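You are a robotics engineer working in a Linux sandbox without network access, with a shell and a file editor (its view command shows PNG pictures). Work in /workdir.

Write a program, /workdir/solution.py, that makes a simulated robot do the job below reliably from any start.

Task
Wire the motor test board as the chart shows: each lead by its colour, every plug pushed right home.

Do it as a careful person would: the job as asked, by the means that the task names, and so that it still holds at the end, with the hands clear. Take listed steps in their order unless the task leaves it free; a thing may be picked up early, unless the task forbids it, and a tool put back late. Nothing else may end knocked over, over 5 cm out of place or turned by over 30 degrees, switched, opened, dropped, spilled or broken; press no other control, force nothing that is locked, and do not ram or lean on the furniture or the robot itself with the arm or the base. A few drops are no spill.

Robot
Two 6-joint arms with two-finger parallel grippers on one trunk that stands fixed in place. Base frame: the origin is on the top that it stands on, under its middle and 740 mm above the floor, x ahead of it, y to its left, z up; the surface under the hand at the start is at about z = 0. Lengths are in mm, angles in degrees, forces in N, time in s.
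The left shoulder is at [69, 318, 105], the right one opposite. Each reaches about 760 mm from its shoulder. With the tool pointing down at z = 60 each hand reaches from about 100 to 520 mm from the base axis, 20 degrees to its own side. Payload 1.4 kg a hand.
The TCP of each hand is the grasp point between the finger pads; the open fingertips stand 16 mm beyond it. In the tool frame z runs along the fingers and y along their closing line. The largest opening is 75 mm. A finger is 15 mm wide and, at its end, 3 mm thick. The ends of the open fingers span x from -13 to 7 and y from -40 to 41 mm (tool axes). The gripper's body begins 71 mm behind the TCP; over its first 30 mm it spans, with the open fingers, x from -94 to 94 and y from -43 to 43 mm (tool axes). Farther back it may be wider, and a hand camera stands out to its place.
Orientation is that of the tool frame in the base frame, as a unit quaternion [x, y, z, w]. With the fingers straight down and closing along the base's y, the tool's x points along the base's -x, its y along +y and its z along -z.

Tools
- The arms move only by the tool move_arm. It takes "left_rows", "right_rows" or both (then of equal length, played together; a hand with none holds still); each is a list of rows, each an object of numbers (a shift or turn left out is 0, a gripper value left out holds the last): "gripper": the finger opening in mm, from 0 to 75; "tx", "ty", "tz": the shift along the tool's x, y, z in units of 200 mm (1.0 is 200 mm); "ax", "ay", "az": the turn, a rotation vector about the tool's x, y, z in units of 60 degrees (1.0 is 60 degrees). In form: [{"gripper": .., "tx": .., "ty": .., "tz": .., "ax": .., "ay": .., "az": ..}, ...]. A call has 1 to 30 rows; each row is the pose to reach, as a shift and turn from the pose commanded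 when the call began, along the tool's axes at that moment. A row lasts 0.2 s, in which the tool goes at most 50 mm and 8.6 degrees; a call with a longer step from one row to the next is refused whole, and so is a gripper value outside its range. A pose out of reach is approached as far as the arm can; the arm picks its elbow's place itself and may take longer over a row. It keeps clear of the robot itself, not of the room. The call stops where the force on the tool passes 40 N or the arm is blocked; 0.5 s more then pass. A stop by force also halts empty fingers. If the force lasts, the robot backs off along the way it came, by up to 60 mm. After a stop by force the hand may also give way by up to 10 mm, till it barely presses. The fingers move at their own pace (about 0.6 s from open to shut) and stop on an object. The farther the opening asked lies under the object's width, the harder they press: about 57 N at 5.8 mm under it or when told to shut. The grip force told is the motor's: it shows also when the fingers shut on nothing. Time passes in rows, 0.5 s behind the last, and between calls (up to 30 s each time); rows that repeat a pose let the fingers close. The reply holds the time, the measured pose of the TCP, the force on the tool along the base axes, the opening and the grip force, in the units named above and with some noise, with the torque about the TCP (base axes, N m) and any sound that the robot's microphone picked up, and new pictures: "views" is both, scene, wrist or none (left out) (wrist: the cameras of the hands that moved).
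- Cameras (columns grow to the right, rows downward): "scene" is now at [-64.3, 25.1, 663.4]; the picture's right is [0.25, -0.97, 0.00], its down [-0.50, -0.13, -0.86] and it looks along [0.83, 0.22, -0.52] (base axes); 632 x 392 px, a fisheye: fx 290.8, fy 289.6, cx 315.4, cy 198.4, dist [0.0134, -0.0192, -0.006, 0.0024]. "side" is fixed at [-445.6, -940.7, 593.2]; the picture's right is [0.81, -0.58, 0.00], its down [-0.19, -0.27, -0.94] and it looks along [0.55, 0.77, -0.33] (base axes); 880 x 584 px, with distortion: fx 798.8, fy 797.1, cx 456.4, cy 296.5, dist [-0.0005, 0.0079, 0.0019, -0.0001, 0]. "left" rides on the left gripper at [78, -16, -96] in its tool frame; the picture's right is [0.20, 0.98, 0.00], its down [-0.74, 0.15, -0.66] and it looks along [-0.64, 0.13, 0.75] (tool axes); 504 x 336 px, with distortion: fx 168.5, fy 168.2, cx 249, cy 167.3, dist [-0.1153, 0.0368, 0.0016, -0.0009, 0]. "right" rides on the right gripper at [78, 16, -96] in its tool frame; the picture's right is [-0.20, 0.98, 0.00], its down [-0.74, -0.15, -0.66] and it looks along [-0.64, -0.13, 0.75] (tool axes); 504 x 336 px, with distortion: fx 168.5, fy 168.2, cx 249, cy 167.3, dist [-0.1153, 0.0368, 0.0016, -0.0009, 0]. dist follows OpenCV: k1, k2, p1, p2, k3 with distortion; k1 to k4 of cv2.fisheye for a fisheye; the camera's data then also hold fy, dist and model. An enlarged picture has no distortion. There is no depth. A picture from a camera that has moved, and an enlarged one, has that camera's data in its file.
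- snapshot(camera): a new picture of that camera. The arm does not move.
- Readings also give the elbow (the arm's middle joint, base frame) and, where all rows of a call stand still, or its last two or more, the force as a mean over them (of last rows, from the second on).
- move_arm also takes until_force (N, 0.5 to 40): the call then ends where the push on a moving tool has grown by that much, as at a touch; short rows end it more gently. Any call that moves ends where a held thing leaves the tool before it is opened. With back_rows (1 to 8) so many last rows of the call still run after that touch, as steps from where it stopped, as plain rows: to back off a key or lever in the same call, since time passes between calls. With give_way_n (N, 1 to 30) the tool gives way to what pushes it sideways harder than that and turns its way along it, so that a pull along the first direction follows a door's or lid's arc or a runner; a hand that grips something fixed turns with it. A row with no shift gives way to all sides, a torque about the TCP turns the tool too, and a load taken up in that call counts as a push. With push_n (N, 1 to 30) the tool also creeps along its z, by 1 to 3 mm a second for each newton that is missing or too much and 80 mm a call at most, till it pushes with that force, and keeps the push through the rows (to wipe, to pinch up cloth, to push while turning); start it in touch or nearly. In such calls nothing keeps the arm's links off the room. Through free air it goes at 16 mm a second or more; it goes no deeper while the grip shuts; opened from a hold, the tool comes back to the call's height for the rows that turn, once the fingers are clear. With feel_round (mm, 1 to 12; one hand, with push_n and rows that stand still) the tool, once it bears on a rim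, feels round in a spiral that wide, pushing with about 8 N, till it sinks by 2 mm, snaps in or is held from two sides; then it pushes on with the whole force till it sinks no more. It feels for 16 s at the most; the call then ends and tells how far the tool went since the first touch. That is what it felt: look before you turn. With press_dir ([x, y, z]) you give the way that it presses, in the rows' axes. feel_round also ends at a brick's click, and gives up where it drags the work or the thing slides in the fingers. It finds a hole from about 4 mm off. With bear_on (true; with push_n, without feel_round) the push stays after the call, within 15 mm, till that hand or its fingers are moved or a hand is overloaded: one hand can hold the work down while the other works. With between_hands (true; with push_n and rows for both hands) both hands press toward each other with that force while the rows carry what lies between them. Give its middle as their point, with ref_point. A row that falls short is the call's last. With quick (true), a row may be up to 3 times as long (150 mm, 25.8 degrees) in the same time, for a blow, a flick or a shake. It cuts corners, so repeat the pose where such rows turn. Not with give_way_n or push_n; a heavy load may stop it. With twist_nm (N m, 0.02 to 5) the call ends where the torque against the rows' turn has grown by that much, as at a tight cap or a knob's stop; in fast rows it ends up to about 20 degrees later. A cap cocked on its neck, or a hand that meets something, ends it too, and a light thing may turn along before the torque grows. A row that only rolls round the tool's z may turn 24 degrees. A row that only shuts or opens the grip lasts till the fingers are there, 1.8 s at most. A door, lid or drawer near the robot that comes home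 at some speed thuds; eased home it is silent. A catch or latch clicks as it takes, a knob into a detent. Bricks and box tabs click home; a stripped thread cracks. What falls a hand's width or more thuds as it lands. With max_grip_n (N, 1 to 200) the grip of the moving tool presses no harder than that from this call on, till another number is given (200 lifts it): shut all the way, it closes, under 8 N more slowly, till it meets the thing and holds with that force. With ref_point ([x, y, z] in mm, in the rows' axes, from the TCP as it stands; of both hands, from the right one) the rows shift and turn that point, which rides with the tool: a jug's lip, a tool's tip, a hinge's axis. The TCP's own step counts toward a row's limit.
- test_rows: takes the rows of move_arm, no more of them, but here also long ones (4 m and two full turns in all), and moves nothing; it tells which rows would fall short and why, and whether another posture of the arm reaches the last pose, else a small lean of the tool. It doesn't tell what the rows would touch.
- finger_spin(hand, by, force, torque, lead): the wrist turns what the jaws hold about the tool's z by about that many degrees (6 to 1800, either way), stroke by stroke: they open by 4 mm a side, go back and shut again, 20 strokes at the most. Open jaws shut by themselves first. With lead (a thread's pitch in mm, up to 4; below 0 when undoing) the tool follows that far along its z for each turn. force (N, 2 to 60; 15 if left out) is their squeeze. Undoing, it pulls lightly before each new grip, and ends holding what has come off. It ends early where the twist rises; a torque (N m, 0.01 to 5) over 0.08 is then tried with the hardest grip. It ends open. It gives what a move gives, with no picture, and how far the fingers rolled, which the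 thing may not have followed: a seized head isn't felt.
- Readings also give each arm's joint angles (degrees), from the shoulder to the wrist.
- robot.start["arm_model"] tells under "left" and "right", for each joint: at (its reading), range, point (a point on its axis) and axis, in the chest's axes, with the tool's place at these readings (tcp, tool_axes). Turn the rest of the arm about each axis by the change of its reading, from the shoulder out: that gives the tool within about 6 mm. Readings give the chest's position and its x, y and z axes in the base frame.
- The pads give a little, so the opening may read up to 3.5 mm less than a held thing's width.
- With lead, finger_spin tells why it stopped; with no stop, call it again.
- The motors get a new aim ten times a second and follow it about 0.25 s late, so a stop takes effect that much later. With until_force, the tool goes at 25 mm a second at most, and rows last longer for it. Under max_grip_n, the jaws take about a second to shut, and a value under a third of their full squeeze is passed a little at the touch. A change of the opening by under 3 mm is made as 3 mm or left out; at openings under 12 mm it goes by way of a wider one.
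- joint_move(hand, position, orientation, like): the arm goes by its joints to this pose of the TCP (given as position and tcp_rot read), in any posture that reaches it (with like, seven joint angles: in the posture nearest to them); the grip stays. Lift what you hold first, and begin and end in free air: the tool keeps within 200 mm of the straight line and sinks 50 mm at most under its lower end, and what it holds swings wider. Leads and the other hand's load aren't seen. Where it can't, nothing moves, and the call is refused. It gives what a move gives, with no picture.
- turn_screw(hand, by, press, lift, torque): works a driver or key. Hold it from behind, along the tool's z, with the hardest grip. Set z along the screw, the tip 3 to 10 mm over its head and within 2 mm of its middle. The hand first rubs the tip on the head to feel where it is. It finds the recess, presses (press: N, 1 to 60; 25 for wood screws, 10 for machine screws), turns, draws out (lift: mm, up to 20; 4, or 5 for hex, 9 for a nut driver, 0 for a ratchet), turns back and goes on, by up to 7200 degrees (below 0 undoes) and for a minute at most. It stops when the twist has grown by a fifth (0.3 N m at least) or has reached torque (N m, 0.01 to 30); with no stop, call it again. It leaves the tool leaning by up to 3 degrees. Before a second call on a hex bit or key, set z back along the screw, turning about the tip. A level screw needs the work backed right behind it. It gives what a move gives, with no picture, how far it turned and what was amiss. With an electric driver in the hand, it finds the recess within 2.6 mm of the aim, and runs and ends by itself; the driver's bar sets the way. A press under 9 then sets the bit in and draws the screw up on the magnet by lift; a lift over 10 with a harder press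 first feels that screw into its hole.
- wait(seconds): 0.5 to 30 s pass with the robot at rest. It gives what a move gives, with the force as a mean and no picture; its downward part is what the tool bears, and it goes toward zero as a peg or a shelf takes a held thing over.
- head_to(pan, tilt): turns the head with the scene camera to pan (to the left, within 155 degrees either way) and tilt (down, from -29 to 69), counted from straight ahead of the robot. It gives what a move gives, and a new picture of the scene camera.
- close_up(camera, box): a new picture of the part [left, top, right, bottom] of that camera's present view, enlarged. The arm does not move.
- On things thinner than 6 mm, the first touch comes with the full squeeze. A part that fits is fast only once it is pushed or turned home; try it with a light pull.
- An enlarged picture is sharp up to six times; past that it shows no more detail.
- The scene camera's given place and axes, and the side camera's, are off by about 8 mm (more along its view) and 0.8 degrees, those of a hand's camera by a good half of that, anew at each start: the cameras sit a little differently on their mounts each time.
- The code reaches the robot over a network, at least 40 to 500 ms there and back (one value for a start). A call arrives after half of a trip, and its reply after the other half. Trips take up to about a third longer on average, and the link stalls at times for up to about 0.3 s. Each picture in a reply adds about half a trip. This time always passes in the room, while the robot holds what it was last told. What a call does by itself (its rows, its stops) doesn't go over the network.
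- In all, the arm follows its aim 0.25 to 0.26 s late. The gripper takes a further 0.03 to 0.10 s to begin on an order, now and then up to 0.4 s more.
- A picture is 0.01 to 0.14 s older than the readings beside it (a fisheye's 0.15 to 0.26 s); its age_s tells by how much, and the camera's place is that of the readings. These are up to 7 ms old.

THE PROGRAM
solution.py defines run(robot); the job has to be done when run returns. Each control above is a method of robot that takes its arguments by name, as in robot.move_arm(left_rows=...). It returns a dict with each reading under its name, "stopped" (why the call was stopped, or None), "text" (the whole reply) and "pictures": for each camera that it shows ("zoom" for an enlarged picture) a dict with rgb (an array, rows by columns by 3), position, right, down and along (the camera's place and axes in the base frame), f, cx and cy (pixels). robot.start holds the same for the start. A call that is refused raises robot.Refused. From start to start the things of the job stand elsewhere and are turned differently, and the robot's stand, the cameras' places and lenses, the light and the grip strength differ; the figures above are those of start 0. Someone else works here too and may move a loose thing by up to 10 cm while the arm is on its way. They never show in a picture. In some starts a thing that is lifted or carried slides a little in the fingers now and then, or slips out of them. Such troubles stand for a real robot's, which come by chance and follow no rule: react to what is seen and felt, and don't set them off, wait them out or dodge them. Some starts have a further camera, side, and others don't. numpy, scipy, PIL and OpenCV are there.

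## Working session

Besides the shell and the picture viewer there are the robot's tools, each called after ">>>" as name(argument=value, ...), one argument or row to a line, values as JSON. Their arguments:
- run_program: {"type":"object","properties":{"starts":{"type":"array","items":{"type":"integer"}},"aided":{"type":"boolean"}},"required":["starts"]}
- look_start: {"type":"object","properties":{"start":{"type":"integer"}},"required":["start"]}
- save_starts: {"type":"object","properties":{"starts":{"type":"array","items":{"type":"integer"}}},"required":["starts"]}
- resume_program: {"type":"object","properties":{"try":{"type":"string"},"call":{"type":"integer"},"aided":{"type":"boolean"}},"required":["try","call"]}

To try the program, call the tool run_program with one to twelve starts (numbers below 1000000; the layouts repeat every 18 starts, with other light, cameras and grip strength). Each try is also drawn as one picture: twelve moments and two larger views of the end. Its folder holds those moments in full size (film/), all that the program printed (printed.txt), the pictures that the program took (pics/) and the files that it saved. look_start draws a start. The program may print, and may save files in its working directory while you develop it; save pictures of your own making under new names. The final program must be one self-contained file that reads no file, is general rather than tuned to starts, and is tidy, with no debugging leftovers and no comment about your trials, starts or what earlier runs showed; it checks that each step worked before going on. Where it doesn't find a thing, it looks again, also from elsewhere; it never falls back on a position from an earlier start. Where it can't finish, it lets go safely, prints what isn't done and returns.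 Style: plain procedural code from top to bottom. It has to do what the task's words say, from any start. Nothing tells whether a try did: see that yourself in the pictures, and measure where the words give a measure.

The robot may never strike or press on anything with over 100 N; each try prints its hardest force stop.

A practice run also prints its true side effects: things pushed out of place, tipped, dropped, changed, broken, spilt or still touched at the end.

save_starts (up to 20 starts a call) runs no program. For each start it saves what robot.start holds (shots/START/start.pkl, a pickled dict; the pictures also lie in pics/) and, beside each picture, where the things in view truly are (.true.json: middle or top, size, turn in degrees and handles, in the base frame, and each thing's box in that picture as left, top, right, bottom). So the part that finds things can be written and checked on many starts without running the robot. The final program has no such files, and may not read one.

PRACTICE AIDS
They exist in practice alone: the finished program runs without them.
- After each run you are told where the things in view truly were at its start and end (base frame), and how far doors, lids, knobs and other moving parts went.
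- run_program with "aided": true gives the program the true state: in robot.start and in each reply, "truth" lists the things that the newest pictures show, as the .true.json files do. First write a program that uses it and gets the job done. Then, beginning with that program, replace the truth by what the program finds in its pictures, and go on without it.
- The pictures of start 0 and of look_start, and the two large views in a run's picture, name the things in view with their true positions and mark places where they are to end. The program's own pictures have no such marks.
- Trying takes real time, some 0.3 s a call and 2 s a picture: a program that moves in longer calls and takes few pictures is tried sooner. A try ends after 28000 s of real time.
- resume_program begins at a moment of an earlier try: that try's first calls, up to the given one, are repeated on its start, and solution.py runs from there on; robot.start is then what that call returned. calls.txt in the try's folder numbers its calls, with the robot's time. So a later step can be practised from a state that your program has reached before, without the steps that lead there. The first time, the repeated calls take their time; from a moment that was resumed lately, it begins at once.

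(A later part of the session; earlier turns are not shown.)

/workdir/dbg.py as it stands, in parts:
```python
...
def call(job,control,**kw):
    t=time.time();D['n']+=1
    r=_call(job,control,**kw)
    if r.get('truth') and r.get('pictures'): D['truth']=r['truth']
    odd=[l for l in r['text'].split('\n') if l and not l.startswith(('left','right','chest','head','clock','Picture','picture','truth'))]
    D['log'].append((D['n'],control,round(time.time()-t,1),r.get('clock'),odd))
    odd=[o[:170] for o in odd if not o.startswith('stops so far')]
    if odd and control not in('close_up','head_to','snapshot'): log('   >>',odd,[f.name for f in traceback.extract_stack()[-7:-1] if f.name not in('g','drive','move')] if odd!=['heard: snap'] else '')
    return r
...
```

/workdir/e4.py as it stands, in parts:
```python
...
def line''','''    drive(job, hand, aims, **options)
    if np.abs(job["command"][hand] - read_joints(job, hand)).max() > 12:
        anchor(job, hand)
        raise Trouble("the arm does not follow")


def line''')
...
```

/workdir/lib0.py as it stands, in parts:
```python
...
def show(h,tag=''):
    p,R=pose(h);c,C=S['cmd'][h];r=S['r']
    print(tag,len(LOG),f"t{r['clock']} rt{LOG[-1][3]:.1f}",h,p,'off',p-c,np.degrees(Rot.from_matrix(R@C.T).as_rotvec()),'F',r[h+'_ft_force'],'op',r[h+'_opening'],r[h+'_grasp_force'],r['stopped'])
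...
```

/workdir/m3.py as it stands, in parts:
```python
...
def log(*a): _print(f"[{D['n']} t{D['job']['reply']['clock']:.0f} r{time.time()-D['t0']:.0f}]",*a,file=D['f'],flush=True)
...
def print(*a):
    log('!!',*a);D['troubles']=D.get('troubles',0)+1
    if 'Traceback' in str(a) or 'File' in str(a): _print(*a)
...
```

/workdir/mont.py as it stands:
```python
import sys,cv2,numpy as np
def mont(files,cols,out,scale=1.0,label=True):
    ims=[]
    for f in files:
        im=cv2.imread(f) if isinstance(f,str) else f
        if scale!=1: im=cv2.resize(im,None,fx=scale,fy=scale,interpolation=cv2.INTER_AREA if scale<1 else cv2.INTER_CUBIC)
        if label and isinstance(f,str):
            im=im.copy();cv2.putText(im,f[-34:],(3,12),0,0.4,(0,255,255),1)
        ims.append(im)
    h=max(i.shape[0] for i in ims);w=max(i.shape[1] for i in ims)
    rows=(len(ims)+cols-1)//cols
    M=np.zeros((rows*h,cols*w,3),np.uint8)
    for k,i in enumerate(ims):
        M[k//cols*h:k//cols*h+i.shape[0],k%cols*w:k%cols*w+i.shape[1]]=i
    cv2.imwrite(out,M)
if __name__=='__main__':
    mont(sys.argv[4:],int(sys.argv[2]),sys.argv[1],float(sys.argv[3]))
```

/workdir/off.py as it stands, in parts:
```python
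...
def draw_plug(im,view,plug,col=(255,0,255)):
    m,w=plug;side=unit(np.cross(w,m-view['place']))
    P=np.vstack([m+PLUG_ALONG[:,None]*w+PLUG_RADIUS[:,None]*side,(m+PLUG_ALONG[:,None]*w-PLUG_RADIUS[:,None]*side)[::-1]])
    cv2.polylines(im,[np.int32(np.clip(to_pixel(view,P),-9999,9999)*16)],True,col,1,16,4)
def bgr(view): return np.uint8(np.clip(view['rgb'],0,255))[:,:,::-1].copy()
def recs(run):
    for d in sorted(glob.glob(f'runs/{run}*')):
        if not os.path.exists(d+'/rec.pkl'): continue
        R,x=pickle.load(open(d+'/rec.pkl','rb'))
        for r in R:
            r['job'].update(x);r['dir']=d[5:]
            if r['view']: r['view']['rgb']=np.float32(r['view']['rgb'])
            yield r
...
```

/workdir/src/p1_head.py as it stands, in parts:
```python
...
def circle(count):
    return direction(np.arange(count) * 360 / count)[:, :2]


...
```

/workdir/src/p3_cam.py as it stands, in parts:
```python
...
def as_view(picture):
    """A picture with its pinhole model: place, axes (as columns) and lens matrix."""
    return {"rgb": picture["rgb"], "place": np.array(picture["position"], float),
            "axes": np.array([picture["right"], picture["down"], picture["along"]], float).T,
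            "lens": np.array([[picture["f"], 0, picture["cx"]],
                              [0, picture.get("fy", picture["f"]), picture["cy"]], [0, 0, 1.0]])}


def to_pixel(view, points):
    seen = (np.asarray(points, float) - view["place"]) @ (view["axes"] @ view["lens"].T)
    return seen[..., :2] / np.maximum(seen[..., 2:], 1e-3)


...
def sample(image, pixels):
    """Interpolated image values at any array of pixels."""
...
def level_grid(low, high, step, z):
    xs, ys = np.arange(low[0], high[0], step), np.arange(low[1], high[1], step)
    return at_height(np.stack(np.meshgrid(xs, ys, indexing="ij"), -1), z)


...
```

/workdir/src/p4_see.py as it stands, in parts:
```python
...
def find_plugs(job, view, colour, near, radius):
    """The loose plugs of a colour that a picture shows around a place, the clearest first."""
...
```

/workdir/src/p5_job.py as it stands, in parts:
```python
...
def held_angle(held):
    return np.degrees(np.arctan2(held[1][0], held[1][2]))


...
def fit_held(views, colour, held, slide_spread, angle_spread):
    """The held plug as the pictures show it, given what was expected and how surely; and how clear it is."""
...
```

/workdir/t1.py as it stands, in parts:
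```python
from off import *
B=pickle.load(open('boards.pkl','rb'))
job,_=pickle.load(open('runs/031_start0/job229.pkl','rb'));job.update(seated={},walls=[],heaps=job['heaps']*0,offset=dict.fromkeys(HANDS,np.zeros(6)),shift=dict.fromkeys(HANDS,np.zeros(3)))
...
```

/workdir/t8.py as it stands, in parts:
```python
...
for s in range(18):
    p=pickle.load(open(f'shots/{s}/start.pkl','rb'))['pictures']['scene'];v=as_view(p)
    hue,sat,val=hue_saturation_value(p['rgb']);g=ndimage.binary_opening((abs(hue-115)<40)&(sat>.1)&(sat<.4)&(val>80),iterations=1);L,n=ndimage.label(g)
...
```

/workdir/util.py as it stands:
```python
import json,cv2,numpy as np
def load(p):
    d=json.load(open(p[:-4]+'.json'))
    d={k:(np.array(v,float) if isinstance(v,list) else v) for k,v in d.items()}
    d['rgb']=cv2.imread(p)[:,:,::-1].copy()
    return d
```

>>> run_program(
  starts=[13,6,8,1],
  aided=true,
)

```text
start 13: the program ran to its end; ended at 2131 s after 1417 calls; force stops 0; side effects: none; picture: runs/034_start13/film.png
truly, at the start (base frame, mm): red lead middle [156.0, 825.0, 3.0]; red plug middle [138.0, 743.0, 6.0], turned -178.0 degrees; red plug middle [178.0, 744.0, 6.0], turned -12.0 degrees; black lead middle [222.0, 787.0, 3.0]; black plug middle [244.0, 705.0, 6.0], turned 22.0 degrees; black plug middle [280.0, 725.0, 6.0], turned 26.0 degrees; blue lead middle [432.0, 708.0, 3.0]; blue plug middle [421.0, 625.0, 6.0], turned 6.0 degrees; blue plug middle [462.0, 629.0, 6.0], turned -173.0 degrees; yellow lead middle [556.0, 798.0, 3.0]; yellow plug middle [500.0, 735.0, 6.0], turned -27.0 degrees; yellow plug middle [537.0, 716.0, 6.0], turned 154.0 degrees; green lead middle [408.0, -209.0, 3.0]; green plug middle [368.0, -135.0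, 6.0], turned -165.0 degrees; green plug middle [408.0, -125.0, 6.0], turned 14.0 degrees; white lead middle [519.0, -250.0, 3.0]
truly, at the end (base frame, mm): red lead middle [156.0, 825.0, 3.0]; red plug middle [138.0, 743.0, 6.0], turned -178.0 degrees; red plug middle [178.0, 744.0, 6.0], turned -12.0 degrees; black lead middle [199.0, 142.0, 39.0]; black plug middle [140.0, 162.0, 11.0], turned 16.0 degrees; black plug middle [203.0, 192.0, 44.0], turned -153.0 degrees; blue lead middle [382.0, 416.0, 57.0]; blue plug middle [311.0, 382.0, 44.0], turned 87.0 degrees; blue plug middle [383.0, 420.0, 45.0], turned -176.0 degrees; yellow lead middle [354.0, 348.0, 76.0]; yellow plug middle [386.0, 345.0, 45.0], turned 31.0 degrees; yellow plug middle [313.0, 332.0, 44.0], turned -149.0 degrees; green lead middle [370.0, 300.0, 62.0]; green plug middle [389.0, 268.0, 46.0], turned 18.0 degrees; green plug middle [315.0, 276.0, 44.0], turned -27.0 degrees; white lead middle [382.0, 185.0, 97.0]
9 seated 12 troubles 2724 s

start 6: the program ran to its end; ended at 1632 s after 1042 calls; force stops 0; side effects: none; picture: runs/034_start6/film.png
truly, at the start (base frame, mm): red lead middle [220.0, 514.0, 3.0]; red plug middle [183.0, 438.0, 6.0], turned -13.0 degrees; red plug middle [224.0, 430.0, 6.0], turned 168.0 degrees; black lead middle [384.0, 409.0, 3.0]; black plug middle [357.0, 329.0, 6.0], turned -5.0 degrees; black plug middle [399.0, 325.0, 6.0], turned 176.0 degrees; blue lead middle [464.0, 413.0, 3.0]; blue plug middle [458.0, 338.0, 6.0], turned -7.0 degrees; blue plug middle [500.0, 333.0, 6.0], turned 173.0 degrees; yellow lead middle [485.0, 550.0, 3.0]; yellow plug middle [451.0, 473.0, 6.0], turned 97.0 degrees; yellow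 plug middle [493.0, 466.0, 6.0], turned 172.0 degrees; green lead middle [435.0, -514.0, 3.0]; green plug middle [408.0, -434.0, 6.0], turned -175.0 degrees; green plug middle [450.0, -430.0, 6.0], turned 4.0 degrees; white lead middle [602.0, -539.0, 3.0]
truly, at the end (base frame, mm): red lead middle [220.0, 514.0, 3.0]; red plug middle [183.0, 438.0, 6.0], turned -13.0 degrees; red plug middle [224.0, 430.0, 6.0], turned 168.0 degrees; black lead middle [384.0, 409.0, 3.0]; black plug middle [357.0, 329.0, 6.0], turned -5.0 degrees; black plug middle [399.0, 325.0, 6.0], turned 176.0 degrees; blue lead middle [418.0, 9.0, 91.0]; blue plug middle [364.0, 13.0, 44.0], turned -152.0 degrees; blue plug middle [437.0, 51.0, 44.0], turned 169.0 degrees; yellow lead middle [404.0, -12.0, 57.0]; yellow plug middle [438.0, -25.0, 44.0], turned -165.0 degrees; yellow plug middle [365.0, -36.0, 44.0], turned 155.0 degrees; green lead middle [431.0, -126.0, 67.0]; green plug middle [366.0, -92.0, 44.0], turned 60.0 degrees; green plug middle [440.0, -101.0, 44.0], turned 5.0 degrees; white lead middle [461.0, -181.0, 53.0]
6 seated 12 troubles 2039 s

start 8: the program ran to its end; ended at 1197 s after 860 calls; force stops 0; side effects: dust cloth was pushed out of place; picture: runs/034_start8/film.png
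truly, at the start (base frame, mm): red lead middle [198.0, 600.0, 3.0]; red plug middle [148.0, 531.0, 6.0], turned -22.0 degrees; red plug middle [187.0, 516.0, 6.0], turned 159.0 degrees; black lead middle [396.0, 502.0, 3.0]; black plug middle [333.0, 446.0, 6.0], turned -34.0 degrees; black plug middle [368.0, 423.0, 6.0], turned 147.0 degrees; blue lead middle [543.0, 522.0, 3.0]; blue plug middle [494.0, 453.0, 6.0], turned -22.0 degrees; blue plug middle [533.0, 438.0, 6.0], turned 159.0 degrees; yellow lead middle [508.0, 610.0, 3.0]; yellow plug middle [454.0, 546.0, 6.0], turned -26.0 degrees; yellow plug middle [492.0, 527.0, 6.0], turned 155.0 degrees; green lead middle [404.0, -451.0, 4.0]; green plug middle [427.0, -371.0, 7.0], turned -99.0 degrees; green plug middle [466.0, -392.0, 6.0], turned 149.0 degrees; white lead middle [419.0, -383.0, 3.0]
truly, at the end (base frame, mm): red lead middle [198.0, 600.0, 3.0]; red plug middle [148.0, 531.0, 6.0], turned -22.0 degrees; red plug middle [187.0, 516.0, 6.0], turned 159.0 degrees; black lead middle [396.0, 502.0, 3.0]; black plug middle [333.0, 446.0, 6.0], turned -34.0 degrees; black plug middle [368.0, 423.0, 6.0], turned 147.0 degrees; blue lead middle [432.0, 98.0, 85.0]; blue plug middle [451.0, 149.0, 44.0], turned 136.0 degrees; blue plug middle [374.0, 120.0, 44.0], turned -140.0 degrees; yellow lead middle [420.0, 91.0, 56.0]; yellow plug middle [368.0, 71.0, 44.0], turned 122.0 degrees; yellow plug middle [442.0, 73.0, 44.0], turned 172.0 degrees; green lead middle [427.0, -20.0, 69.0]; green plug middle [362.0, 15.0, 44.0], turned 24.0 degrees; green plug middle [435.0, -2.0, 44.0], turned 63.0 degrees; white lead middle [391.0, -111.0, 49.0]
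6 seated 12 troubles 2399 s

start 1: the program ran to its end; ended at 1634 s after 1089 calls; force stops 0; side effects: none; picture: runs/034_start1/film.png
truly, at the start (base frame, mm): red lead middle [21.0, 741.0, 3.0]; red plug middle [48.0, 661.0, 6.0], turned 32.0 degrees; red plug middle [83.0, 684.0, 6.0], turned -147.0 degrees; black lead middle [271.0, 739.0, 3.0]; black plug middle [241.0, 660.0, 6.0], turned -7.0 degrees; black plug middle [283.0, 655.0, 6.0], turned 175.0 degrees; blue lead middle [354.0, 688.0, 3.0]; blue plug middle [352.0, 603.0, 6.0], turned 12.0 degrees; blue plug middle [393.0, 613.0, 6.0], turned -167.0 degrees; yellow lead middle [489.0, 766.0, 3.0]; yellow plug middle [452.0, 690.0, 6.0], turned -13.0 degrees; yellow plug middle [493.0, 682.0, 6.0], turned 168.0 degrees; green lead middle [352.0, -252.0, 3.0]; green plug middle [336.0, -169.0, 6.0], turned 177.0 degrees; green plug middle [378.0, -172.0, 6.0], turned -4.0 degrees; white lead middle [612.0, -326.0, 3.0]
truly, at the end (base frame, mm): red lead middle [21.0, 741.0, 3.0]; red plug middle [48.0, 661.0, 6.0], turned 32.0 degrees; red plug middle [83.0, 684.0, 6.0], turned -147.0 degrees; black lead middle [271.0, 739.0, 3.0]; black plug middle [241.0, 660.0, 6.0], turned -7.0 degrees; black plug middle [283.0, 655.0, 6.0], turned 175.0 degrees; blue lead middle [365.0, 281.0, 113.0]; blue plug middle [398.0, 306.0, 44.0], turned -111.0 degrees; blue plug middle [325.0, 268.0, 44.0], turned -73.0 degrees; yellow lead middle [389.0, 252.0, 66.0]; yellow plug middle [401.0, 230.0, 44.0], turned -168.0 degrees; yellow plug middle [327.0, 218.0, 44.0], turned 7.0 degrees; green lead middle [390.0, 120.0, 35.0]; green plug middle [366.0, 168.0, 27.0], turned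 -71.0 degrees; green plug middle [371.0, 97.0, 17.0], turned -18.0 degrees; white lead middle [413.0, 91.0, 57.0]
5 seated 12 troubles 2164 s
```

```bash
cd /workdir; python3 sm.py 034
```

```text
## 034_start1
cal 0.56  | 74 yel>B: l128 put | 104 yel>B: l64 65 sw 19 Td OK8.7 | 157 yel>2: l85 put | 176 yel>2: l83 70 >>201 ['stopped in row 1 (left hand): the held thing left the tool'] ['stand_up', 'swing', 'press_on'] anchor !!202  stopped in row 1 (left hand): held thing left tool; commanded pose is | 209 yel>2: !!225  plug is not where it seemed to be | 232 yel>2: >>254 ['heard: pop'] ['next_plug', 'take_plug', 'pull_out'] PULL 25 Td OK8.6 | 281 yel>2: l69 48 sw 26 Td OK8.5 | 330 gre>C: r79 put | 357 gre>C: anchor l64 64 sw 21 Td OK8.6 | 416 gre>3: l102 put | 434 gre>3: l99 81 >>459 ['stopped in row 1 (left hand): the held thing left the tool'] ['stand_up', 'swing', 'press_on'] anchor !!460  stopped in row 1 (left hand): held thing left tool; commanded pose is | 467 gre>3: >>489 ['heard: pop'] ['next_plug', 'take_plug', 'pull_out'] PULL 26 Td OK8.6 | 516 gre>3: l16 >>530 ['stopped in row 16 (left hand): the held thing left the tool'] ['next_plug', 'stand_up', 'travel'] anchor !!531  stopped in row 16 (left hand): held thing left tool; commanded pose i | 538 gre>3: >>561 ['heard: pop'] ['next_plug', 'take_plug', 'pull_out'] PULL 25 Td OK8.8 | 590 gre>3: l-79 put | 609 gre>3: l87 87 >>636 ['stopped in row 1 (left hand): the held thing left the tool'] ['stand_up', 'swing', 'press_on'] anchor !!637  stopped in row 1 (left hand): held thing left tool; commanded pose is | 644 gre>3: >>654 ['heard: pop'] ['take_plug', 'pick', 'slide'] l82 put !!661  plug has come out of socket C | 662 gre>C: l65 55 sw 25 !!692  plug has slipped in fingers | 699 gre>C: l-85 put | 717 gre>C: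 l65 72 >>745 ['stopped in row 1 (left hand): the held thing left the tool'] ['stand_up', 'swing', 'press_on'] anchor !!746  stopped in row 1 (left hand): held thing left tool; commanded pose is | 753 gre>C: !!782  plug does not show clearly BOARD [0.8 1.1 0.4] | 790 blu>A: anchor l85 83 sw -5 !!836  plug has slipped in fingers put | 845 blu>A: l64 65 sw 29 Td OK8.5 | 899 blu>1: l93 75 sw 21 Td OK8.4 | 947 whi>D: r65 put | 975 whi>D: l59 78 >>1005 ['stopped in row 1 (left hand): the held thing left the tool'] ['stand_up', 'swing', 'press_on'] anchor !!1006  stopped in row 1 (left hand): held thing left tool; commanded pose is | 1013 whi>D: l79 78 sw 12 Td OK8.7 | 1066 whi>4: !!1078  plug is not where it seemed to be | 1085 whi>4:
## 034_start13
cal 0.8 [ | 75 yel>B: l136 put | 106 yel>B: l90 91 >>137 ['stopped in row 1 (left hand): the held thing left the tool'] ['stand_up', 'swing', 'press_on'] anchor !!138  stopped in row 1 (left hand): held thing left tool; commanded pose is | 145 yel>B: l78 75 sw 7 Td OK8.7 | 201 yel>2: l84 put | 229 yel>2: l78 82 >>258 ['stopped in row 1 (left hand): the held thing left the tool'] ['stand_up', 'swing', 'press_on'] anchor !!259  stopped in row 1 (left hand): held thing left tool; commanded pose is | 266 yel>2: >>278 ['heard: pop'] ['next_plug', 'take_plug', 'pull_out'] PULL 26 Td OK9.2 | 309 yel>2: >>325 ['heard: pop'] ['next_plug', 'take_plug', 'pull_out'] PULL 27 Td OK8.8 | 355 yel>2: >>371 ['heard: pop'] ['next_plug', 'take_plug', 'pull_out'] PULL 26 Td OK9.1 | 398 yel>2: l71 76 sw 37 sw 37 sw 37 !!454  plug cannot be stood up put | 464 yel>2: !!487  fingers did not close on plug alone | 494 yel>2: !!516  fingers did not close on plug alone | 523 yel>2: l94 91 sw 32 sw 29 Td OK8.7 | 594 gre>C: r64 put | 619 gre>C: anchor l64 62 sw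 16 Td OK8.5 | 667 gre>3: !!673  plug is not where it seemed to be | 681 gre>3: >>698 ['heard: pop'] ['next_plug', 'take_plug', 'pull_out'] PULL 32 Td OK8.6 | 725 gre>3: !!738  plug is out of reach | 745 gre>3: !!759  plug is out of reach | 766 gre>3: !!786  plug is not where it seemed to be | 793 gre>3: >>812 ['heard: pop'] ['next_plug', 'take_plug', 'pull_out'] PULL 24 Tdpdd OK8.5 | 861 gre>3: l105 put | 886 gre>3: l93 86 sw 28 Td OK8.3 | 937 blu>A: anchor l92 put | 959 blu>A: l65 65 sw 5 Td OK9.0 | 1013 blu>1: !!1036  fingers did not close on plug alone | 1044 blu>1: l89 83 sw 28 Td OK8.8 | 1097 whi>D: !!1104  plug is not where it seemed to be | 1111 whi>D: r64 put | 1152 whi>D: l64 57 sw 25 Td OK8.7 | 1202 whi>4: l68 60 sw 25 Td OK8.5 | 1249 bla>FUSE O: l92 put | 1289 bla>FUSE O: l64 64 sw 26 Td OK7.3 | 1346 bla>POWER: l-79 put | 1370 bla>POWER: l85 82 sw 54 !!1404  plug has slipped in fingers put | 1413 bla>POWER:
## 034_start6
cal 0.56  | 74 yel>B: l85 put | 97 yel>B: r69 64 sw 14 Td OK8.2 | 148 yel>2: l77 73 sw 22 Tddd OK8.6 | 215 gre>C: r65 64 sw 29 Td OK8.4 | 276 gre>3: r81 77 sw 18 Tdpddpdp Tdddd Td OK9.3 | 384 blu>A: l64 65 >>416 ['stopped in row 1 (left hand): the held thing left the tool'] ['stand_up', 'swing', 'press_on'] anchor >>417 ['stopped (left hand): the held thing left the tool'] ['swing', 'press_on', 'anchor'] !!417  stopped in row 1 (left hand): held thing left tool; commanded pose is | 424 blu>A: l66 65 sw 19 Td OK8.9 | 480 blu>1: l78 put | 498 blu>1: l84 100 !!512  plug has slipped in fingers put | 521 blu>1: l77 55 sw 90 sw 34 sw 29 Tddd OK8.2 | 600 whi>D: !!615  fingers did not close on plug alone | 622 whi>D: anchor !!640  fingers did not close on plug alone | 647 whi>D: anchor r90 98 !!664  plug has slipped in fingers put | 674 whi>D: r64 70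 >>700 ['stopped in row 1 (right hand): the held thing left the tool'] ['stand_up', 'swing', 'press_on'] anchor !!701  stopped in row 1 (right hand): held thing left tool; commanded pose i | 708 whi>D: !!757  no loose plug is in sight and within reach | 764 whi>D: !!811  no loose plug is in sight and within reach | 818 whi>D: !!867  no loose plug is in sight and within reach | 874 whi>D: !!923  no loose plug is in sight and within reach | 930 whi>D: !!977  no loose plug is in sight and within reach | 984 whi>D: !!1031  no loose plug is in sight and within reach | 1038 whi>D:
## 034_start8
cal 0.55  | 74 yel>B: l94 89 sw 21 Td OK8.2 | 125 yel>2: l84 63 sw 21 Td OK8.2 | 173 gre>C: r72 71 sw 16 Tdd OK8.2 | 239 gre>3: !!248  fingers did not close on plug alone | 255 gre>3: !!269  fingers did not close on plug alone | 276 gre>3: r85 82 sw 19 Tdd OK8.5 | 337 blu>A: l92 90 sw 8 Td OK8.7 | 393 blu>1: l81 105 sw 23 Td OK8.6 | 438 whi>D: anchor r65 65 sw 64 sw -6 !!489  plug has slipped in fingers put | 498 whi>D: r62 60 >>526 ['stopped in row 1 (right hand): the held thing left the tool'] ['stand_up', 'swing', 'press_on'] anchor !!527  stopped in row 1 (right hand): held thing left tool; commanded pose i | 534 whi>D: r70 68 sw 34 !!568  plug has slipped in fingers put | 577 whi>D: !!586  fingers did not close on plug alone | 593 whi>D: !!603  fingers did not close on plug alone | 611 whi>D: r41 60 sw 39 sw 39 sw 39 !!662  plug cannot be stood up put | 671 whi>D: r71 79 >>701 ['stopped in row 1 (right hand): the held thing left the tool'] ['stand_up', 'swing', 'set_grip'] anchor !!702  stopped in row 1 (right hand): held thing left tool; commanded pose i | 709 whi>D: r64 93 >>747 ['stopped in row 1 (right hand): the held thing left the tool'] ['stand_up', 'swing', 'press_on'] anchor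 !!748  stopped in row 1 (right hand): held thing left tool; commanded pose i | 755 whi>D: r66 73 !!773  plug has slipped in fingers put | 782 whi>D: r65 put | 818 whi>D: r63 65 >>848 ['stopped in row 1 (right hand): the held thing left the tool'] ['stand_up', 'swing', 'set_grip'] anchor !!849  stopped in row 1 (right hand): held thing left tool; commanded pose i | 856 whi>D:
```

```bash
cd /workdir && cat lg.py; for s in 1 13 6 8; do echo "#### $s"; grep -E "picked|  held|swung|free" runs/034_start$s/log.txt | grep -B3 "free" | grep -B3 -E "free \S+ -?[0-9]+,-?[0-9]+," | sed -E 's/ t[0-9]+ r[0-9]+\]//; s/\[\(\[.*//' | cut -c1-170; done
```

```text
# python3 lg.py RUN a b : log lines of calls a..b
import sys,re
for l in open(f'/workdir/runs/{sys.argv[1]}/log.txt'):
    m=re.match(r'\[(\d+) t\d+ r\d+\] *(.*)',l)
    if m and int(sys.argv[2])<=int(m.group(1))<=int(sys.argv[3]) and not m.group(2).endswith(('0 []',"snap'] ")): print(m.group(1),re.sub(' +',' ',m.group(2))[:int(sys.argv[4]) if len(sys.argv)>4 else 170])
#### 1
[168  picked left [-4.1  0.  16.7] 85 9.6
[187  picked left [-11.2   0.   12.3] 83 10.0
[191   held [-11.2  -0.3  12.3] 69.5 exp 83.0 0.65 10.0 
[202   free 0.0 24,18,0.1,10.7 21,22,1.5,10.7 19,23,2.7,10.7 15,26,3.3,10.7 11,28,3.7,10.7
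[225   free 40.0 24,18,0.1,10.7 21,22,1.5,10.7 19,23,2.7,10.7 15,26,3.3,10.7 11,28,3.7,10.7
--
[426  picked left [-21.3   0.   19.4] 102 10.0
[444  picked left [-5.4  0.  13.4] 99 10.4
[448   held [-6.6  0.8 11.7] 81.1 exp 99.3 0.67 10.4 
[460   free 0.0 31,17,1.0,11.1 30,20,2.4,11.1 28,20,3.6,11.1 27,20,4.6,11.1 23,20,5.0,11.1 15,22,4.3,11.1
--
[600  picked left [21.5  0.   5. ] -79 10.0
[619  picked left [-6.4  0.  10.8] 87 10.0
[623   held [-7.  -0.1 10.7] 86.6 exp 86.7 0.77 10.0 
[637   free 0.0 27,18,1.2,10.7 26,20,2.5,10.7 25,21,3.8,10.7 24,21,5.0,10.7 22,23,5.1,10.7 17,25,4.7,10.7 8,27,3.5,10.7
--
[678   held [-8.7  0.6  8.5] 55.1 exp 64.7 0.66 10.0 
[691   swung at [ 59 -30  21] 1 24,25,1.0,10.7 23,27,2.3,10.7 22,27,3.4,10.7 21,27,4.5,10.7 19,28,5.4,10.7 17,27,6.1,11.1 -7,22,2.5,1.1
[692   held [-8.3  1.5  9.3] 25.0 exp 24.0 0.35 1.1 
[692   free 1.1 24,25,1.0,10.7 23,27,2.3,10.7 22,27,3.4,10.7 21,27,4.5,10.7 19,28,5.4,10.7 17,27,6.1,11.1 -7,22,2.5,1.1
[709  picked left [24.5  0.   9.7] -85 10.4
[728  picked left [-8.7  0.  13. ] 65 10.0
[735   held [-6.1  0.5 12.5] 71.5 exp 64.8 0.64 10.0 
[746   free 0.0 28,18,0.8,10.7 27,19,2.4,10.7 26,20,3.7,10.7 23,22,4.6,10.7 21,22,5.3,11.1
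[782   free 40.0 28,18,0.8,10.7 27,19,2.4,10.7 26,20,3.7,10.7 23,22,4.6,10.7 21,22,5.3,11.1
--
[821   held [-5.9  0.2 10.9] 82.8 exp 85.0 0.83 10.7 
[835   swung at [59 90 21] 2 28,19,1.3,11.5 28,21,2.3,11.5 27,21,3.5,11.5 27,21,4.6,11.5 26,22,5.9,11.5 23,21,6.9,11.5 10,20,4.7,11.5 -8,27,1.9,11.1
[836   held [-5.8 -1.4  3.4] -4.6 exp 24.0 0.36 9.6 
[836   free 9.6 28,19,1.3,11.5 28,21,2.3,11.5 27,21,3.5,11.5 27,21,4.6,11.5 26,22,5.9,11.5 23,21,6.9,11.5 10,20,4.7,11.5 -8,27,1.9,11.1
--
[964  picked right [-3.9  0.   5.2] 65 10.0
[987  picked left [-8.6  0.  10.7] 59 10.0
[993   held [-4.1 -0.1 10.9] 78.1 exp 58.6 0.62 10.0 []
[1006   free 0.0 29,15,0.4,11.1 27,18,1.8,10.7 26,19,3.0,10.7 25,21,4.2,11.1 22,22,4.4,11.1 18,23,5.0,11.1 6,26,3.8,11.1
#### 13
[98  picked left [-7.6  0.  24.8] 136 10.4
[120  picked left [-6.6 -0.  13.2] 90 10.6
[126   held [-6.4  0.6 12.7] 91.3 exp 90.1 0.73 10.6 
[138   free 0.0 26,19,0.9,11.6 25,21,2.5,11.6 23,23,3.0,11.6 22,24,3.5,11.6 12,21,2.3,11.6 3,28,1.6,11.0
--
[221  picked left [-5.4  0.  20.5] 84 9.7
[242  picked left [-6.5  0.  13.8] 78 10.3
[246   held [-5.6  0.2 13.7] 81.7 exp 77.7 0.62 10.3 
[259   free 0.0 25,15,-0.5,11.0 21,20,1.2,10.8 19,24,2.5,11.0 16,26,2.7,11.0 12,27,3.3,11.0 5,30,2.7,10.8
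--
[442   held [-9.2 -0.4  3.5] 37.0 exp 24.0 0.71 10.1 
[453   swung at [59 30 21] 2 5,28,-0.1,10.8 3,32,1.7,10.8 3,32,2.8,10.8 3,32,3.8,10.8 2,32,4.6,10.8
[454   held [-9.3 -0.3  3.6] 36.6 exp 24.0 0.68 10.1 
[454   free 10.1 5,28,-0.1,10.8 3,32,1.7,10.8 3,32,2.8,10.8 3,32,3.8,10.8 2,32,4.6,10.8
[487   free 0.0 5,28,-0.1,10.8 3,32,1.7,10.8 3,32,2.8,10.8 3,32,3.8,10.8 2,32,4.6,10.8
[516   free 0.0 5,28,-0.1,10.8 3,32,1.7,10.8 3,32,2.8,10.8 3,32,3.8,10.8 2,32,4.6,10.8
--
[1388   held [-3.3  0.6 11.9] 82.2 exp 85.2 0.53 10.1 
[1403   swung at [ -56 -100   21] 2 24,17,-0.3,10.8 24,22,1.8,10.8 23,22,2.7,10.8 21,24,3.3,10.8 18,25,3.8,10.8 11,26,3.4,10.8 5,31,3.1,10.8 -0,32,3.0,11.0
[1404   held [ 1.4  2.7 14.9] 53.7 exp 24.0 0.45 10.1 
[1404   free 10.1 24,17,-0.3,10.8 24,22,1.8,10.8 23,22,2.7,10.8 21,24,3.3,10.8 18,25,3.8,10.8 11,26,3.4,10.8 5,31,3.1,10.8 -0,32,3.0,11.0
#### 6
[368   held [-4.5  0.9  9.4] 39.1 exp 18.3 0.38 9.2 
[396  picked left [-4.3  0.   6.7] 64 10.5
[402   held [-4.2 -0.3  6.9] 65.1 exp 64.3 0.78 10.5 
[417   free 0.0 20,16,-0.3,11.5 17,24,1.5,11.5 16,26,2.5,11.5 12,26,2.8,11.5 5,29,2.8,11.5
--
[664   free 9.9 0.9/2 5.7/8 12.1/16 15.3/20
[684  picked right [-10.9   0.    9.5] 64 9.9
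[690   held [-12.6   0.6   8.9] 70.2 exp 63.6 0.64 9.9 []
[701   free 0.0 22,17,-0.6,10.7 19,23,1.3,10.7 17,25,2.5,10.7 15,26,3.5,10.7
[757   free 26.0 22,17,-0.6,10.7 19,23,1.3,10.7 17,25,2.5,10.7 15,26,3.5,10.7
[811   free 26.0 22,17,-0.6,10.7 19,23,1.3,10.7 17,25,2.5,10.7 15,26,3.5,10.7
[867   free 26.0 22,17,-0.6,10.7 19,23,1.3,10.7 17,25,2.5,10.7 15,26,3.5,10.7
[923   free 26.0 22,17,-0.6,10.7 19,23,1.3,10.7 17,25,2.5,10.7 15,26,3.5,10.7
[977   free 26.0 22,17,-0.6,10.7 19,23,1.3,10.7 17,25,2.5,10.7 15,26,3.5,10.7
[1031   free 26.0 22,17,-0.6,10.7 19,23,1.3,10.7 17,25,2.5,10.7 15,26,3.5,10.7
#### 8
[477   held [-7.   2.   7.2] 64.1 exp 24.0 0.31 9.6 []
[488   swung at [ 59 -90  21] -6 29,26,0.4,10.8 24,25,1.7,10.8 17,22,1.5,10.8 13,26,1.6,10.8 8,29,1.9,10.8 -0,29,1.9,10.8
[489   held [-7.2  4.2  7.9] -6.5 exp 24.0 0.37 9.6 []
[489   free 9.6 29,26,0.4,10.8 24,25,1.7,10.8 17,22,1.5,10.8 13,26,1.6,10.8 8,29,1.9,10.8 -0,29,1.9,10.8
[509  picked right [-8.9  0.   8.2] 62 9.9
[515   held [-3.7  0.1 11.2] 59.6 exp 62.2 0.53 9.9 []
[527   free 0.0 27,26,1.9,10.8 26,26,3.3,10.8 23,26,4.5,10.8 20,25,4.8,10.8 15,28,4.0,11.2 10,29,3.2,10.8 6,30,3.8,10.8
--
[553   held [-4.1  0.3  9.2] 68.5 exp 70.3 0.75 9.9 []
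[567   swung at [ 59 -90  21] -6 28,25,0.4,10.8 27,24,1.6,10.8 25,25,2.7,10.8 24,23,3.8,10.8 24,24,5.0,10.8 23,23,6.2,10.8 8,17,5.4,10.8 2,24,5.5,11.2
[568   held [-11.4   0.6  -1.4] 34.1 exp 24.0 0.42 9.9 []
[568   free 9.9 28,25,0.4,10.8 27,24,1.6,10.8 25,25,2.7,10.8 24,23,3.8,10.8 24,24,5.0,10.8 23,23,6.2,10.8 8,17,5.4,10.8 2,24,5.5,11.2
[586   free 20.8 28,25,0.4,10.8 27,24,1.6,10.8 25,25,2.7,10.8 24,23,3.8,10.8 24,24,5.0,10.8 23,23,6.2,10.8 8,17,5.4,10.8 2,24,5.5,11.2
[603   free 0.0 28,25,0.4,10.8 27,24,1.6,10.8 25,25,2.7,10.8 24,23,3.8,10.8 24,24,5.0,10.8 23,23,6.2,10.8 8,17,5.4,10.8 2,24,5.5,11.2
--
[651   held [-5.6  1.4  0.3] 38.6 exp 24.0 0.56 9.9 []
[661   swung at [ 59 -90  21] -6 13,32,0.5,10.8 5,30,0.5,10.8 4,32,0.5,10.8 2,32,2.0,10.8
[662   held [-5.8  1.3  0.3] 39.2 exp 24.0 0.57 9.9 []
[662   free 9.9 13,32,0.5,10.8 5,30,0.5,10.8 4,32,0.5,10.8 2,32,2.0,10.8
[682  picked right [-6.6 -0.   9.1] 71 10.5
[689   held [-4.8  0.5  8.9] 78.9 exp 71.1 0.58 10.5 []
[702   free 0.0 27,22,-0.7,11.5 24,21,0.9,11.5 23,21,2.3,11.5 22,22,3.5,11.5 13,24,2.8,11.5 2,25,1.6,10.8
[724  picked right [-13.6   0.   13.6] 64 9.9
[731   held [-11.3   0.5  13.5] 93.0 exp 63.6 0.48 9.9 []
[748   free 0.0 28,21,1.7,10.8 24,22,2.4,10.8 23,24,4.2,10.8 22,24,5.1,10.8 20,26,5.2,10.8 15,29,4.3,10.8 7,31,3.6,10.8 5,32,3.9,10.8
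[766  picked right [-4.7  0.   7.9] 66 9.9
[773   held [ 5.3  0.9 11.2] 72.7 exp 66.2 0.53 9.9 []
[773   free 9.9 28,21,1.7,10.8 24,22,2.4,10.8 23,24,4.2,10.8 22,24,5.1,10.8 20,26,5.2,10.8 15,29,4.3,10.8 7,31,3.6,10.8 5,32,3.9,10.8
[809  picked right [-7.5  0.  10.2] 65 1.6
[830  picked right [-8.1  0.   8.3] 63 10.2
[836   held [-5.9  0.3  9.1] 65.1 exp 63.2 0.7 9.9 []
[849   free 0.0 23,23,-0.8,10.8 20,23,0.0,10.8 19,23,2.0,10.8 18,24,3.3,10.8 7,25,2.3,10.8 4,30,2.0,10.8 1,30,2.7,10.8
```

```bash
cd /workdir && cat > t6.py <<'EOF'
import re,glob,sys,numpy as np,cv2
S=[]
for f in sorted(sum((glob.glob(f'runs/{r}*/log.txt') for r in sys.argv[1:]),[])):
    last=None;pend=None;pk=None
    for l in open(f):
        m=re.search(r' (held|picked \w+) \[ *(\S+) +(\S+) +(\S+?) *\] (\S+)',l)
        if m:
            h=(float(m[2]),float(m[4]),float(m[5]))
            if m[1]!='held': pk=h;pend=None
            elif pend: S.append((pend[0],h,'ok',pend[1],pend[2]));pend=None;pk=None
            last=h
        elif 'swung' in l: pend=(last,pk,max(float(s.split(',')[2]) for s in l.split() if s.count(',')>=2) if ',' in l else 0)
        elif '>>' in l and 'left the tool' in l and "'swing'" in l and 'anchor' not in l: S.append((last,None,'drop',pk,0))
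im=np.full((640,1400,3),255,np.uint8)
for o,k in((0,0),(700,3)):
  P=lambda x,z:(int(o+450+x*22),int(180+z*22))
  cv2.polylines(im,[np.array([P(7,-8),P(7,16),P(-4,16),P(-20,0)])],False,(0,0,0),1)
  for x in range(-15,10,5): cv2.putText(im,str(x),P(x,20),0,.4,(0,0,0))
  for z in range(-5,20,5): cv2.putText(im,str(z),P(9,z),0,.4,(0,0,0))
  for s in S:
    if s[3] is None: continue
    a=s[k];cv2.circle(im,P(*a[:2]),5,(0,0,255) if s[2]=='drop' else (0,160,0),-1)
    if s[1] and not k: cv2.line(im,P(*a[:2]),P(*s[1][:2]),(200,200,0),1)
    if s[1] and k: cv2.putText(im,f'{s[4]:.0f}',P(a[0]+.3,a[1]),0,.35,(0,0,0))
cv2.imwrite('v/a.png',im)
for lo,hi in((-9,1),(1,2.5),(2.5,4),(4,5.5),(5.5,20)):
    T=[s for s in S if s[3] and lo<=((s[0][0]+s[3][0])/2-(s[0][1]+s[3][1])/2+20)/1.414<hi];print(lo,hi,len(T),sum(s[2]=='drop' for s in T),np.mean([s[4] for s in T if s[1]]).round(1))
EOF
python3 t6.py 023 024 025 026 031 034
```

```text
-9 1 14 6 2.2
1 2.5 26 3 2.1
2.5 4 33 5 2.7
4 5.5 30 1 2.4
5.5 20 11 1 2.0
```

View /workdir/v/a.png

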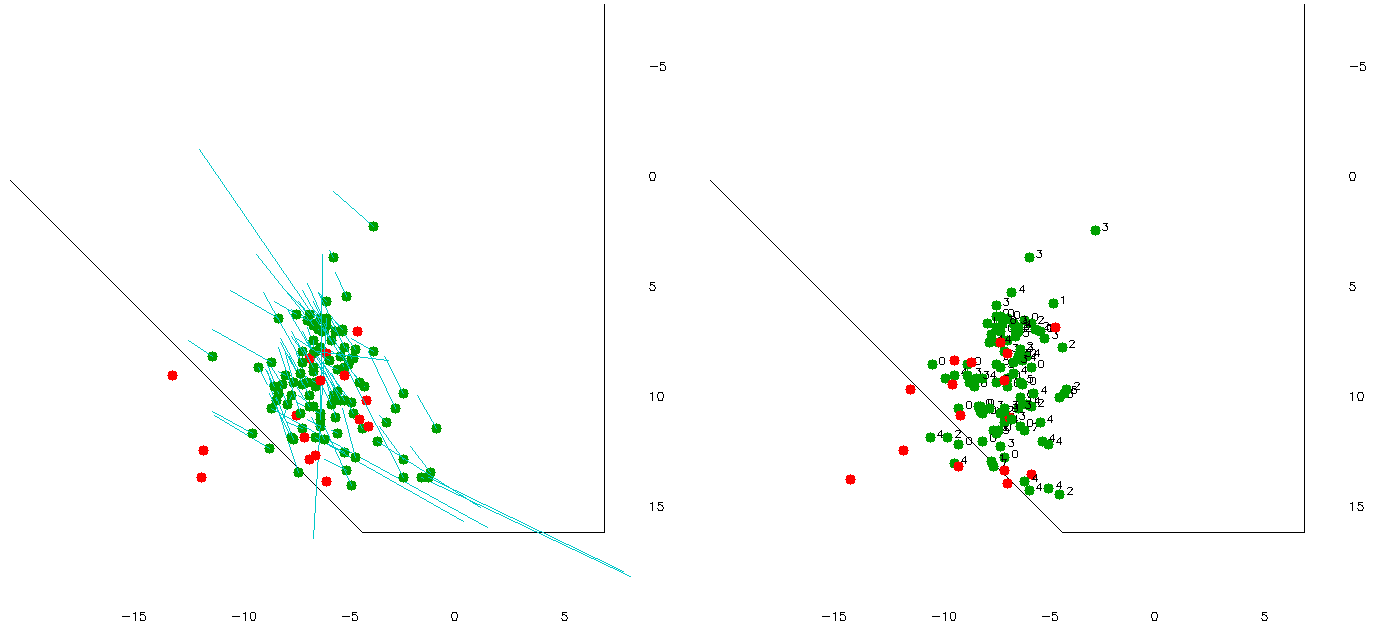

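```bash
cd /workdir && cat > show.py <<'EOF'
# python3 show.py RUN:n,n,... ... : recorded views at/before these calls
from off import *
ims=[]
for a in sys.argv[1:]:
    run,ns=a.split(':');R=[r for r in recs(run) if r['dir']==run]
    for n in ns.split(','):
        kind={'h':'hand','e':'head','d':'held','b':'board','z':'end'}[n[0]];r=[r for r in R if r['kind']==kind and r['n']<=int(n[1:])][-1];v=r['view'];job=r['job']
        im=bgr(v);g=min(2.2,110/np.median(im));im=np.uint8(np.clip(im*max(g,1),0,255));txt=''
        if kind in('hand','head'):
            for p,q in find_plugs(job,v,r['colour'],r['near'],r['radius']): draw_plug(im,v,p);txt+=f' {q:.2f}'
            cv2.drawMarker(im,tuple(np.int32(to_pixel(v,r['near']))),(0,255,255),0,10)
        if kind=='held':
            f,c=fit_held([v],r['colour'],r['held'],3,8);draw_plug(im,v,f);txt=f' {held_angle(f):.0f} {c:.2f}'
        im=cv2.resize(im,None,fx=(k:=int(os.environ.get('H',280))/im.shape[0]),fy=k,interpolation=cv2.INTER_AREA);cv2.putText(im,f"{run[9:]}/{r['n']}{txt}",(3,16),0,.55,(0,255,255),2);ims.append(im)
rows=[[]]
for im in ims:
    if sum(i.shape[1] for i in rows[-1])+im.shape[1]>1700: rows.append([])
    rows[-1].append(im)
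rows=[np.hstack(r) for r in rows];W=max(r.shape[1] for r in rows)
cv2.imwrite('v/a.png',np.vstack([np.pad(r,((0,0),(0,W-r.shape[1]),(0,0))) for r in rows]))
EOF
python3 lg.py 034_start8 173 290 150 | grep -v -E "swung|held|touch|down \[ ?-?[0-9]\.|push"; python3 show.py 034_start8:h182,h248,h269,h290,e445,h455,h586,h603,z999
```

```text
173 == green ['C', '3'] 
179 see 360 [([189, -420, 6], 54, 0.87), ([151, -402, 6], 58, 0.75)]
181 see 180 [([189, -418, 6], 55, 0.94), ([151, -402, 6], 63, 0.73)]
184 see 55 [([191, -421, 6], 58, 1.09), ([149, -404, 6], 57, 0.61)]
184 plan right 20 28 [-28. 34. 80. 71. 72. 96.]
189 shut 10.2 [ 1.8 -0.3 0.9]
190 picked right [-6.6 -0. 10.5] 72 10.2
193 laid [ 28 -159 30]
239 == green ['3'] 
241 see 180 [([30, -184, 12], -162, 0.91)]
244 see 55 [([27, -186, 12], -154, 0.95)]
244 plan right 14 28 [25. 31. 81. 78. 81. 2.]
248 shut 0.0 [-0.4 -4.6 2.8]
248 !! green lead: the fingers did not close on the plug alone
248 free 0.0 0.7/-2 5.8/12 11.6/19 12.8/20
255 == green ['3'] 
257 see 180 [([18, -191, 6], -156, 1.02)]
260 see 55 [([18, -193, 7], -152, 1.07)]
260 plan right 61 28 [ 22. 19. 97. 65. 73. -19.]
263 see 55 [([16, -193, 7], -152, 1.04)]
263 plan right 61 28 [ 23. 38. 75. 86. 75. -13.]
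269 shut 0.0 [-0.6 -3.6 7.3]
269 !! green lead: the fingers did not close on the plug alone
269 free 0.0 0.7/-2 5.8/12 11.6/19 12.8/20
276 == green ['3'] 
278 see 180 [([13, -190, 6], -159, 1.04)]
281 see 55 [([12, -191, 8], -155, 1.05)]
281 plan right 162 28 [ 22. 15. 102. 61. 71. -29.]
284 see 55 [([13, -192, 7], -154, 1.07)]
284 plan right 162 28 [ 21. 15. 104. 60. 72. -6.]
290 shut 9.9 [-2. 3.8 4.5]
```

View /workdir/v/a.png

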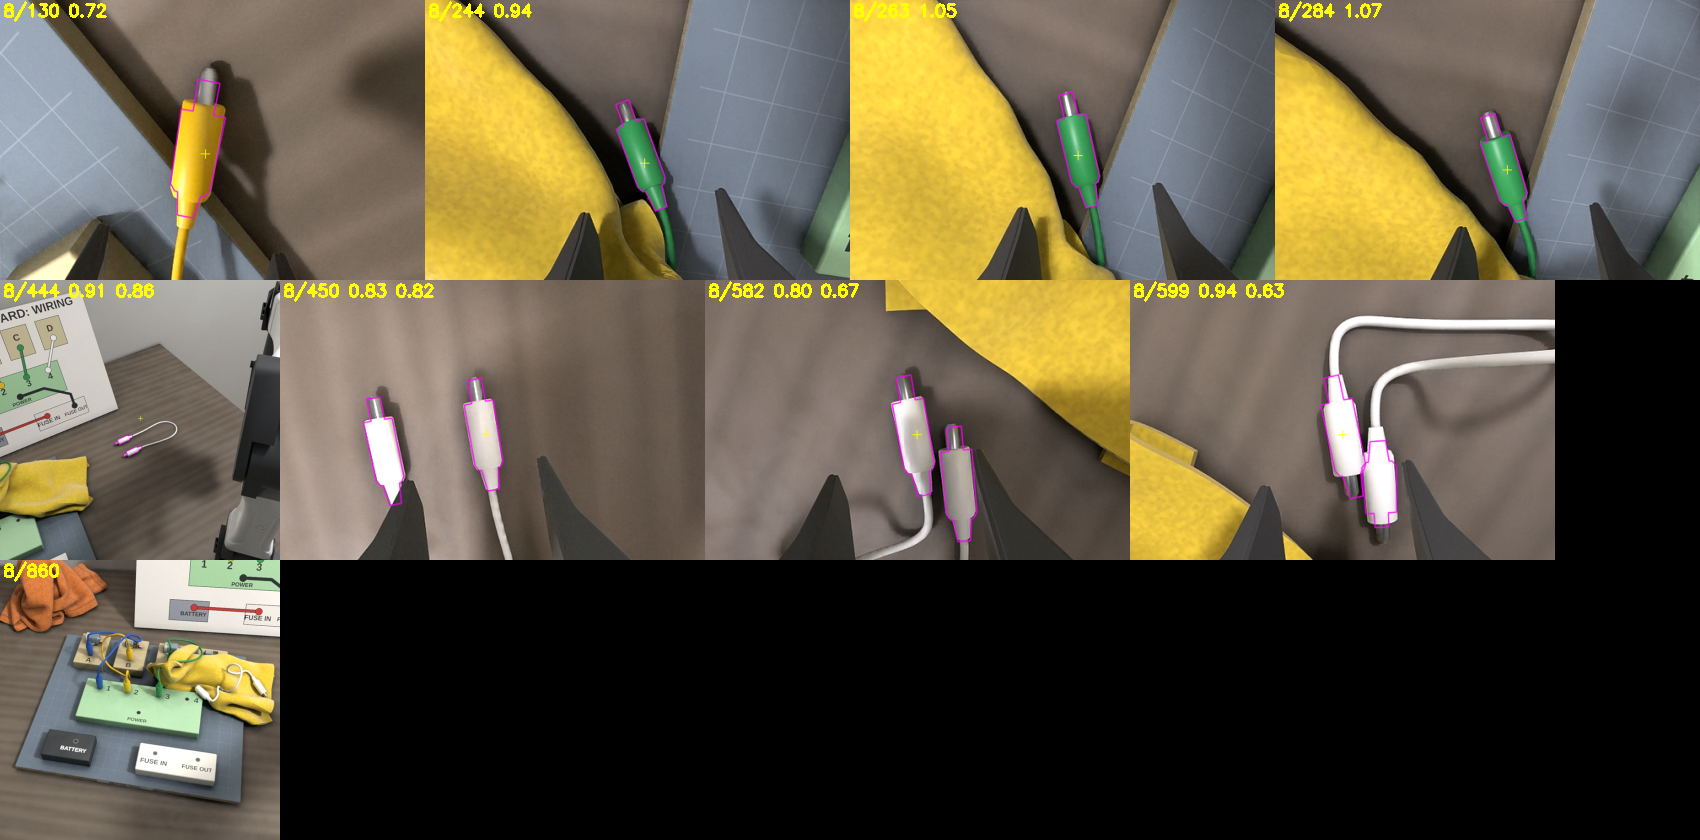

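```bash
cd /workdir && python3 show.py 034_start8:e181,h184 && cp v/a.png v/b.png && cat > t7.py <<'EOF'
from off import *
B=pickle.load(open('boards.pkl','rb'));ims=[]
for s in range(18):
    P=pickle.load(open(f'shots/{s}/start.pkl','rb'))['pictures'];b=B[s]
    g=level_grid((150,b[1]-680),(720,b[1]-120),2.1,0)[::-1,::-1];im=np.zeros(g.shape,np.uint8)
    for cam in('scene','side'):
        if cam not in P: continue
        p=P[cam];v=as_view(p);rays=((g-v['place'])@v['axes']).reshape(1,-1,3)
        f=cv2.fisheye.projectPoints if p.get('model')=='fisheye' else cv2.projectPoints
        u=f(rays,np.zeros(3),np.zeros(3),v['lens'],np.array(p['dist'],float))[0].reshape(g.shape[:2]+(2,))
        ok=((u>0)&(u<np.array(p['rgb'].shape[1::-1]))).all(-1);im[ok]=sample(p['rgb'],u)[ok]
    im=im[...,::-1].copy();cv2.putText(im,str(s),(3,18),0,.6,(0,255,255),2);ims.append(im)
mont(ims,6,'v/a.png')
a,b=cv2.imread('v/a.png'),cv2.imread('v/b.png');cv2.imwrite('v/a.png',np.vstack([a,np.pad(b,((0,0),(0,a.shape[1]-b.shape[1]),(0,0)))]))
EOF
python3 t7.py
```

```text
(no output)
```

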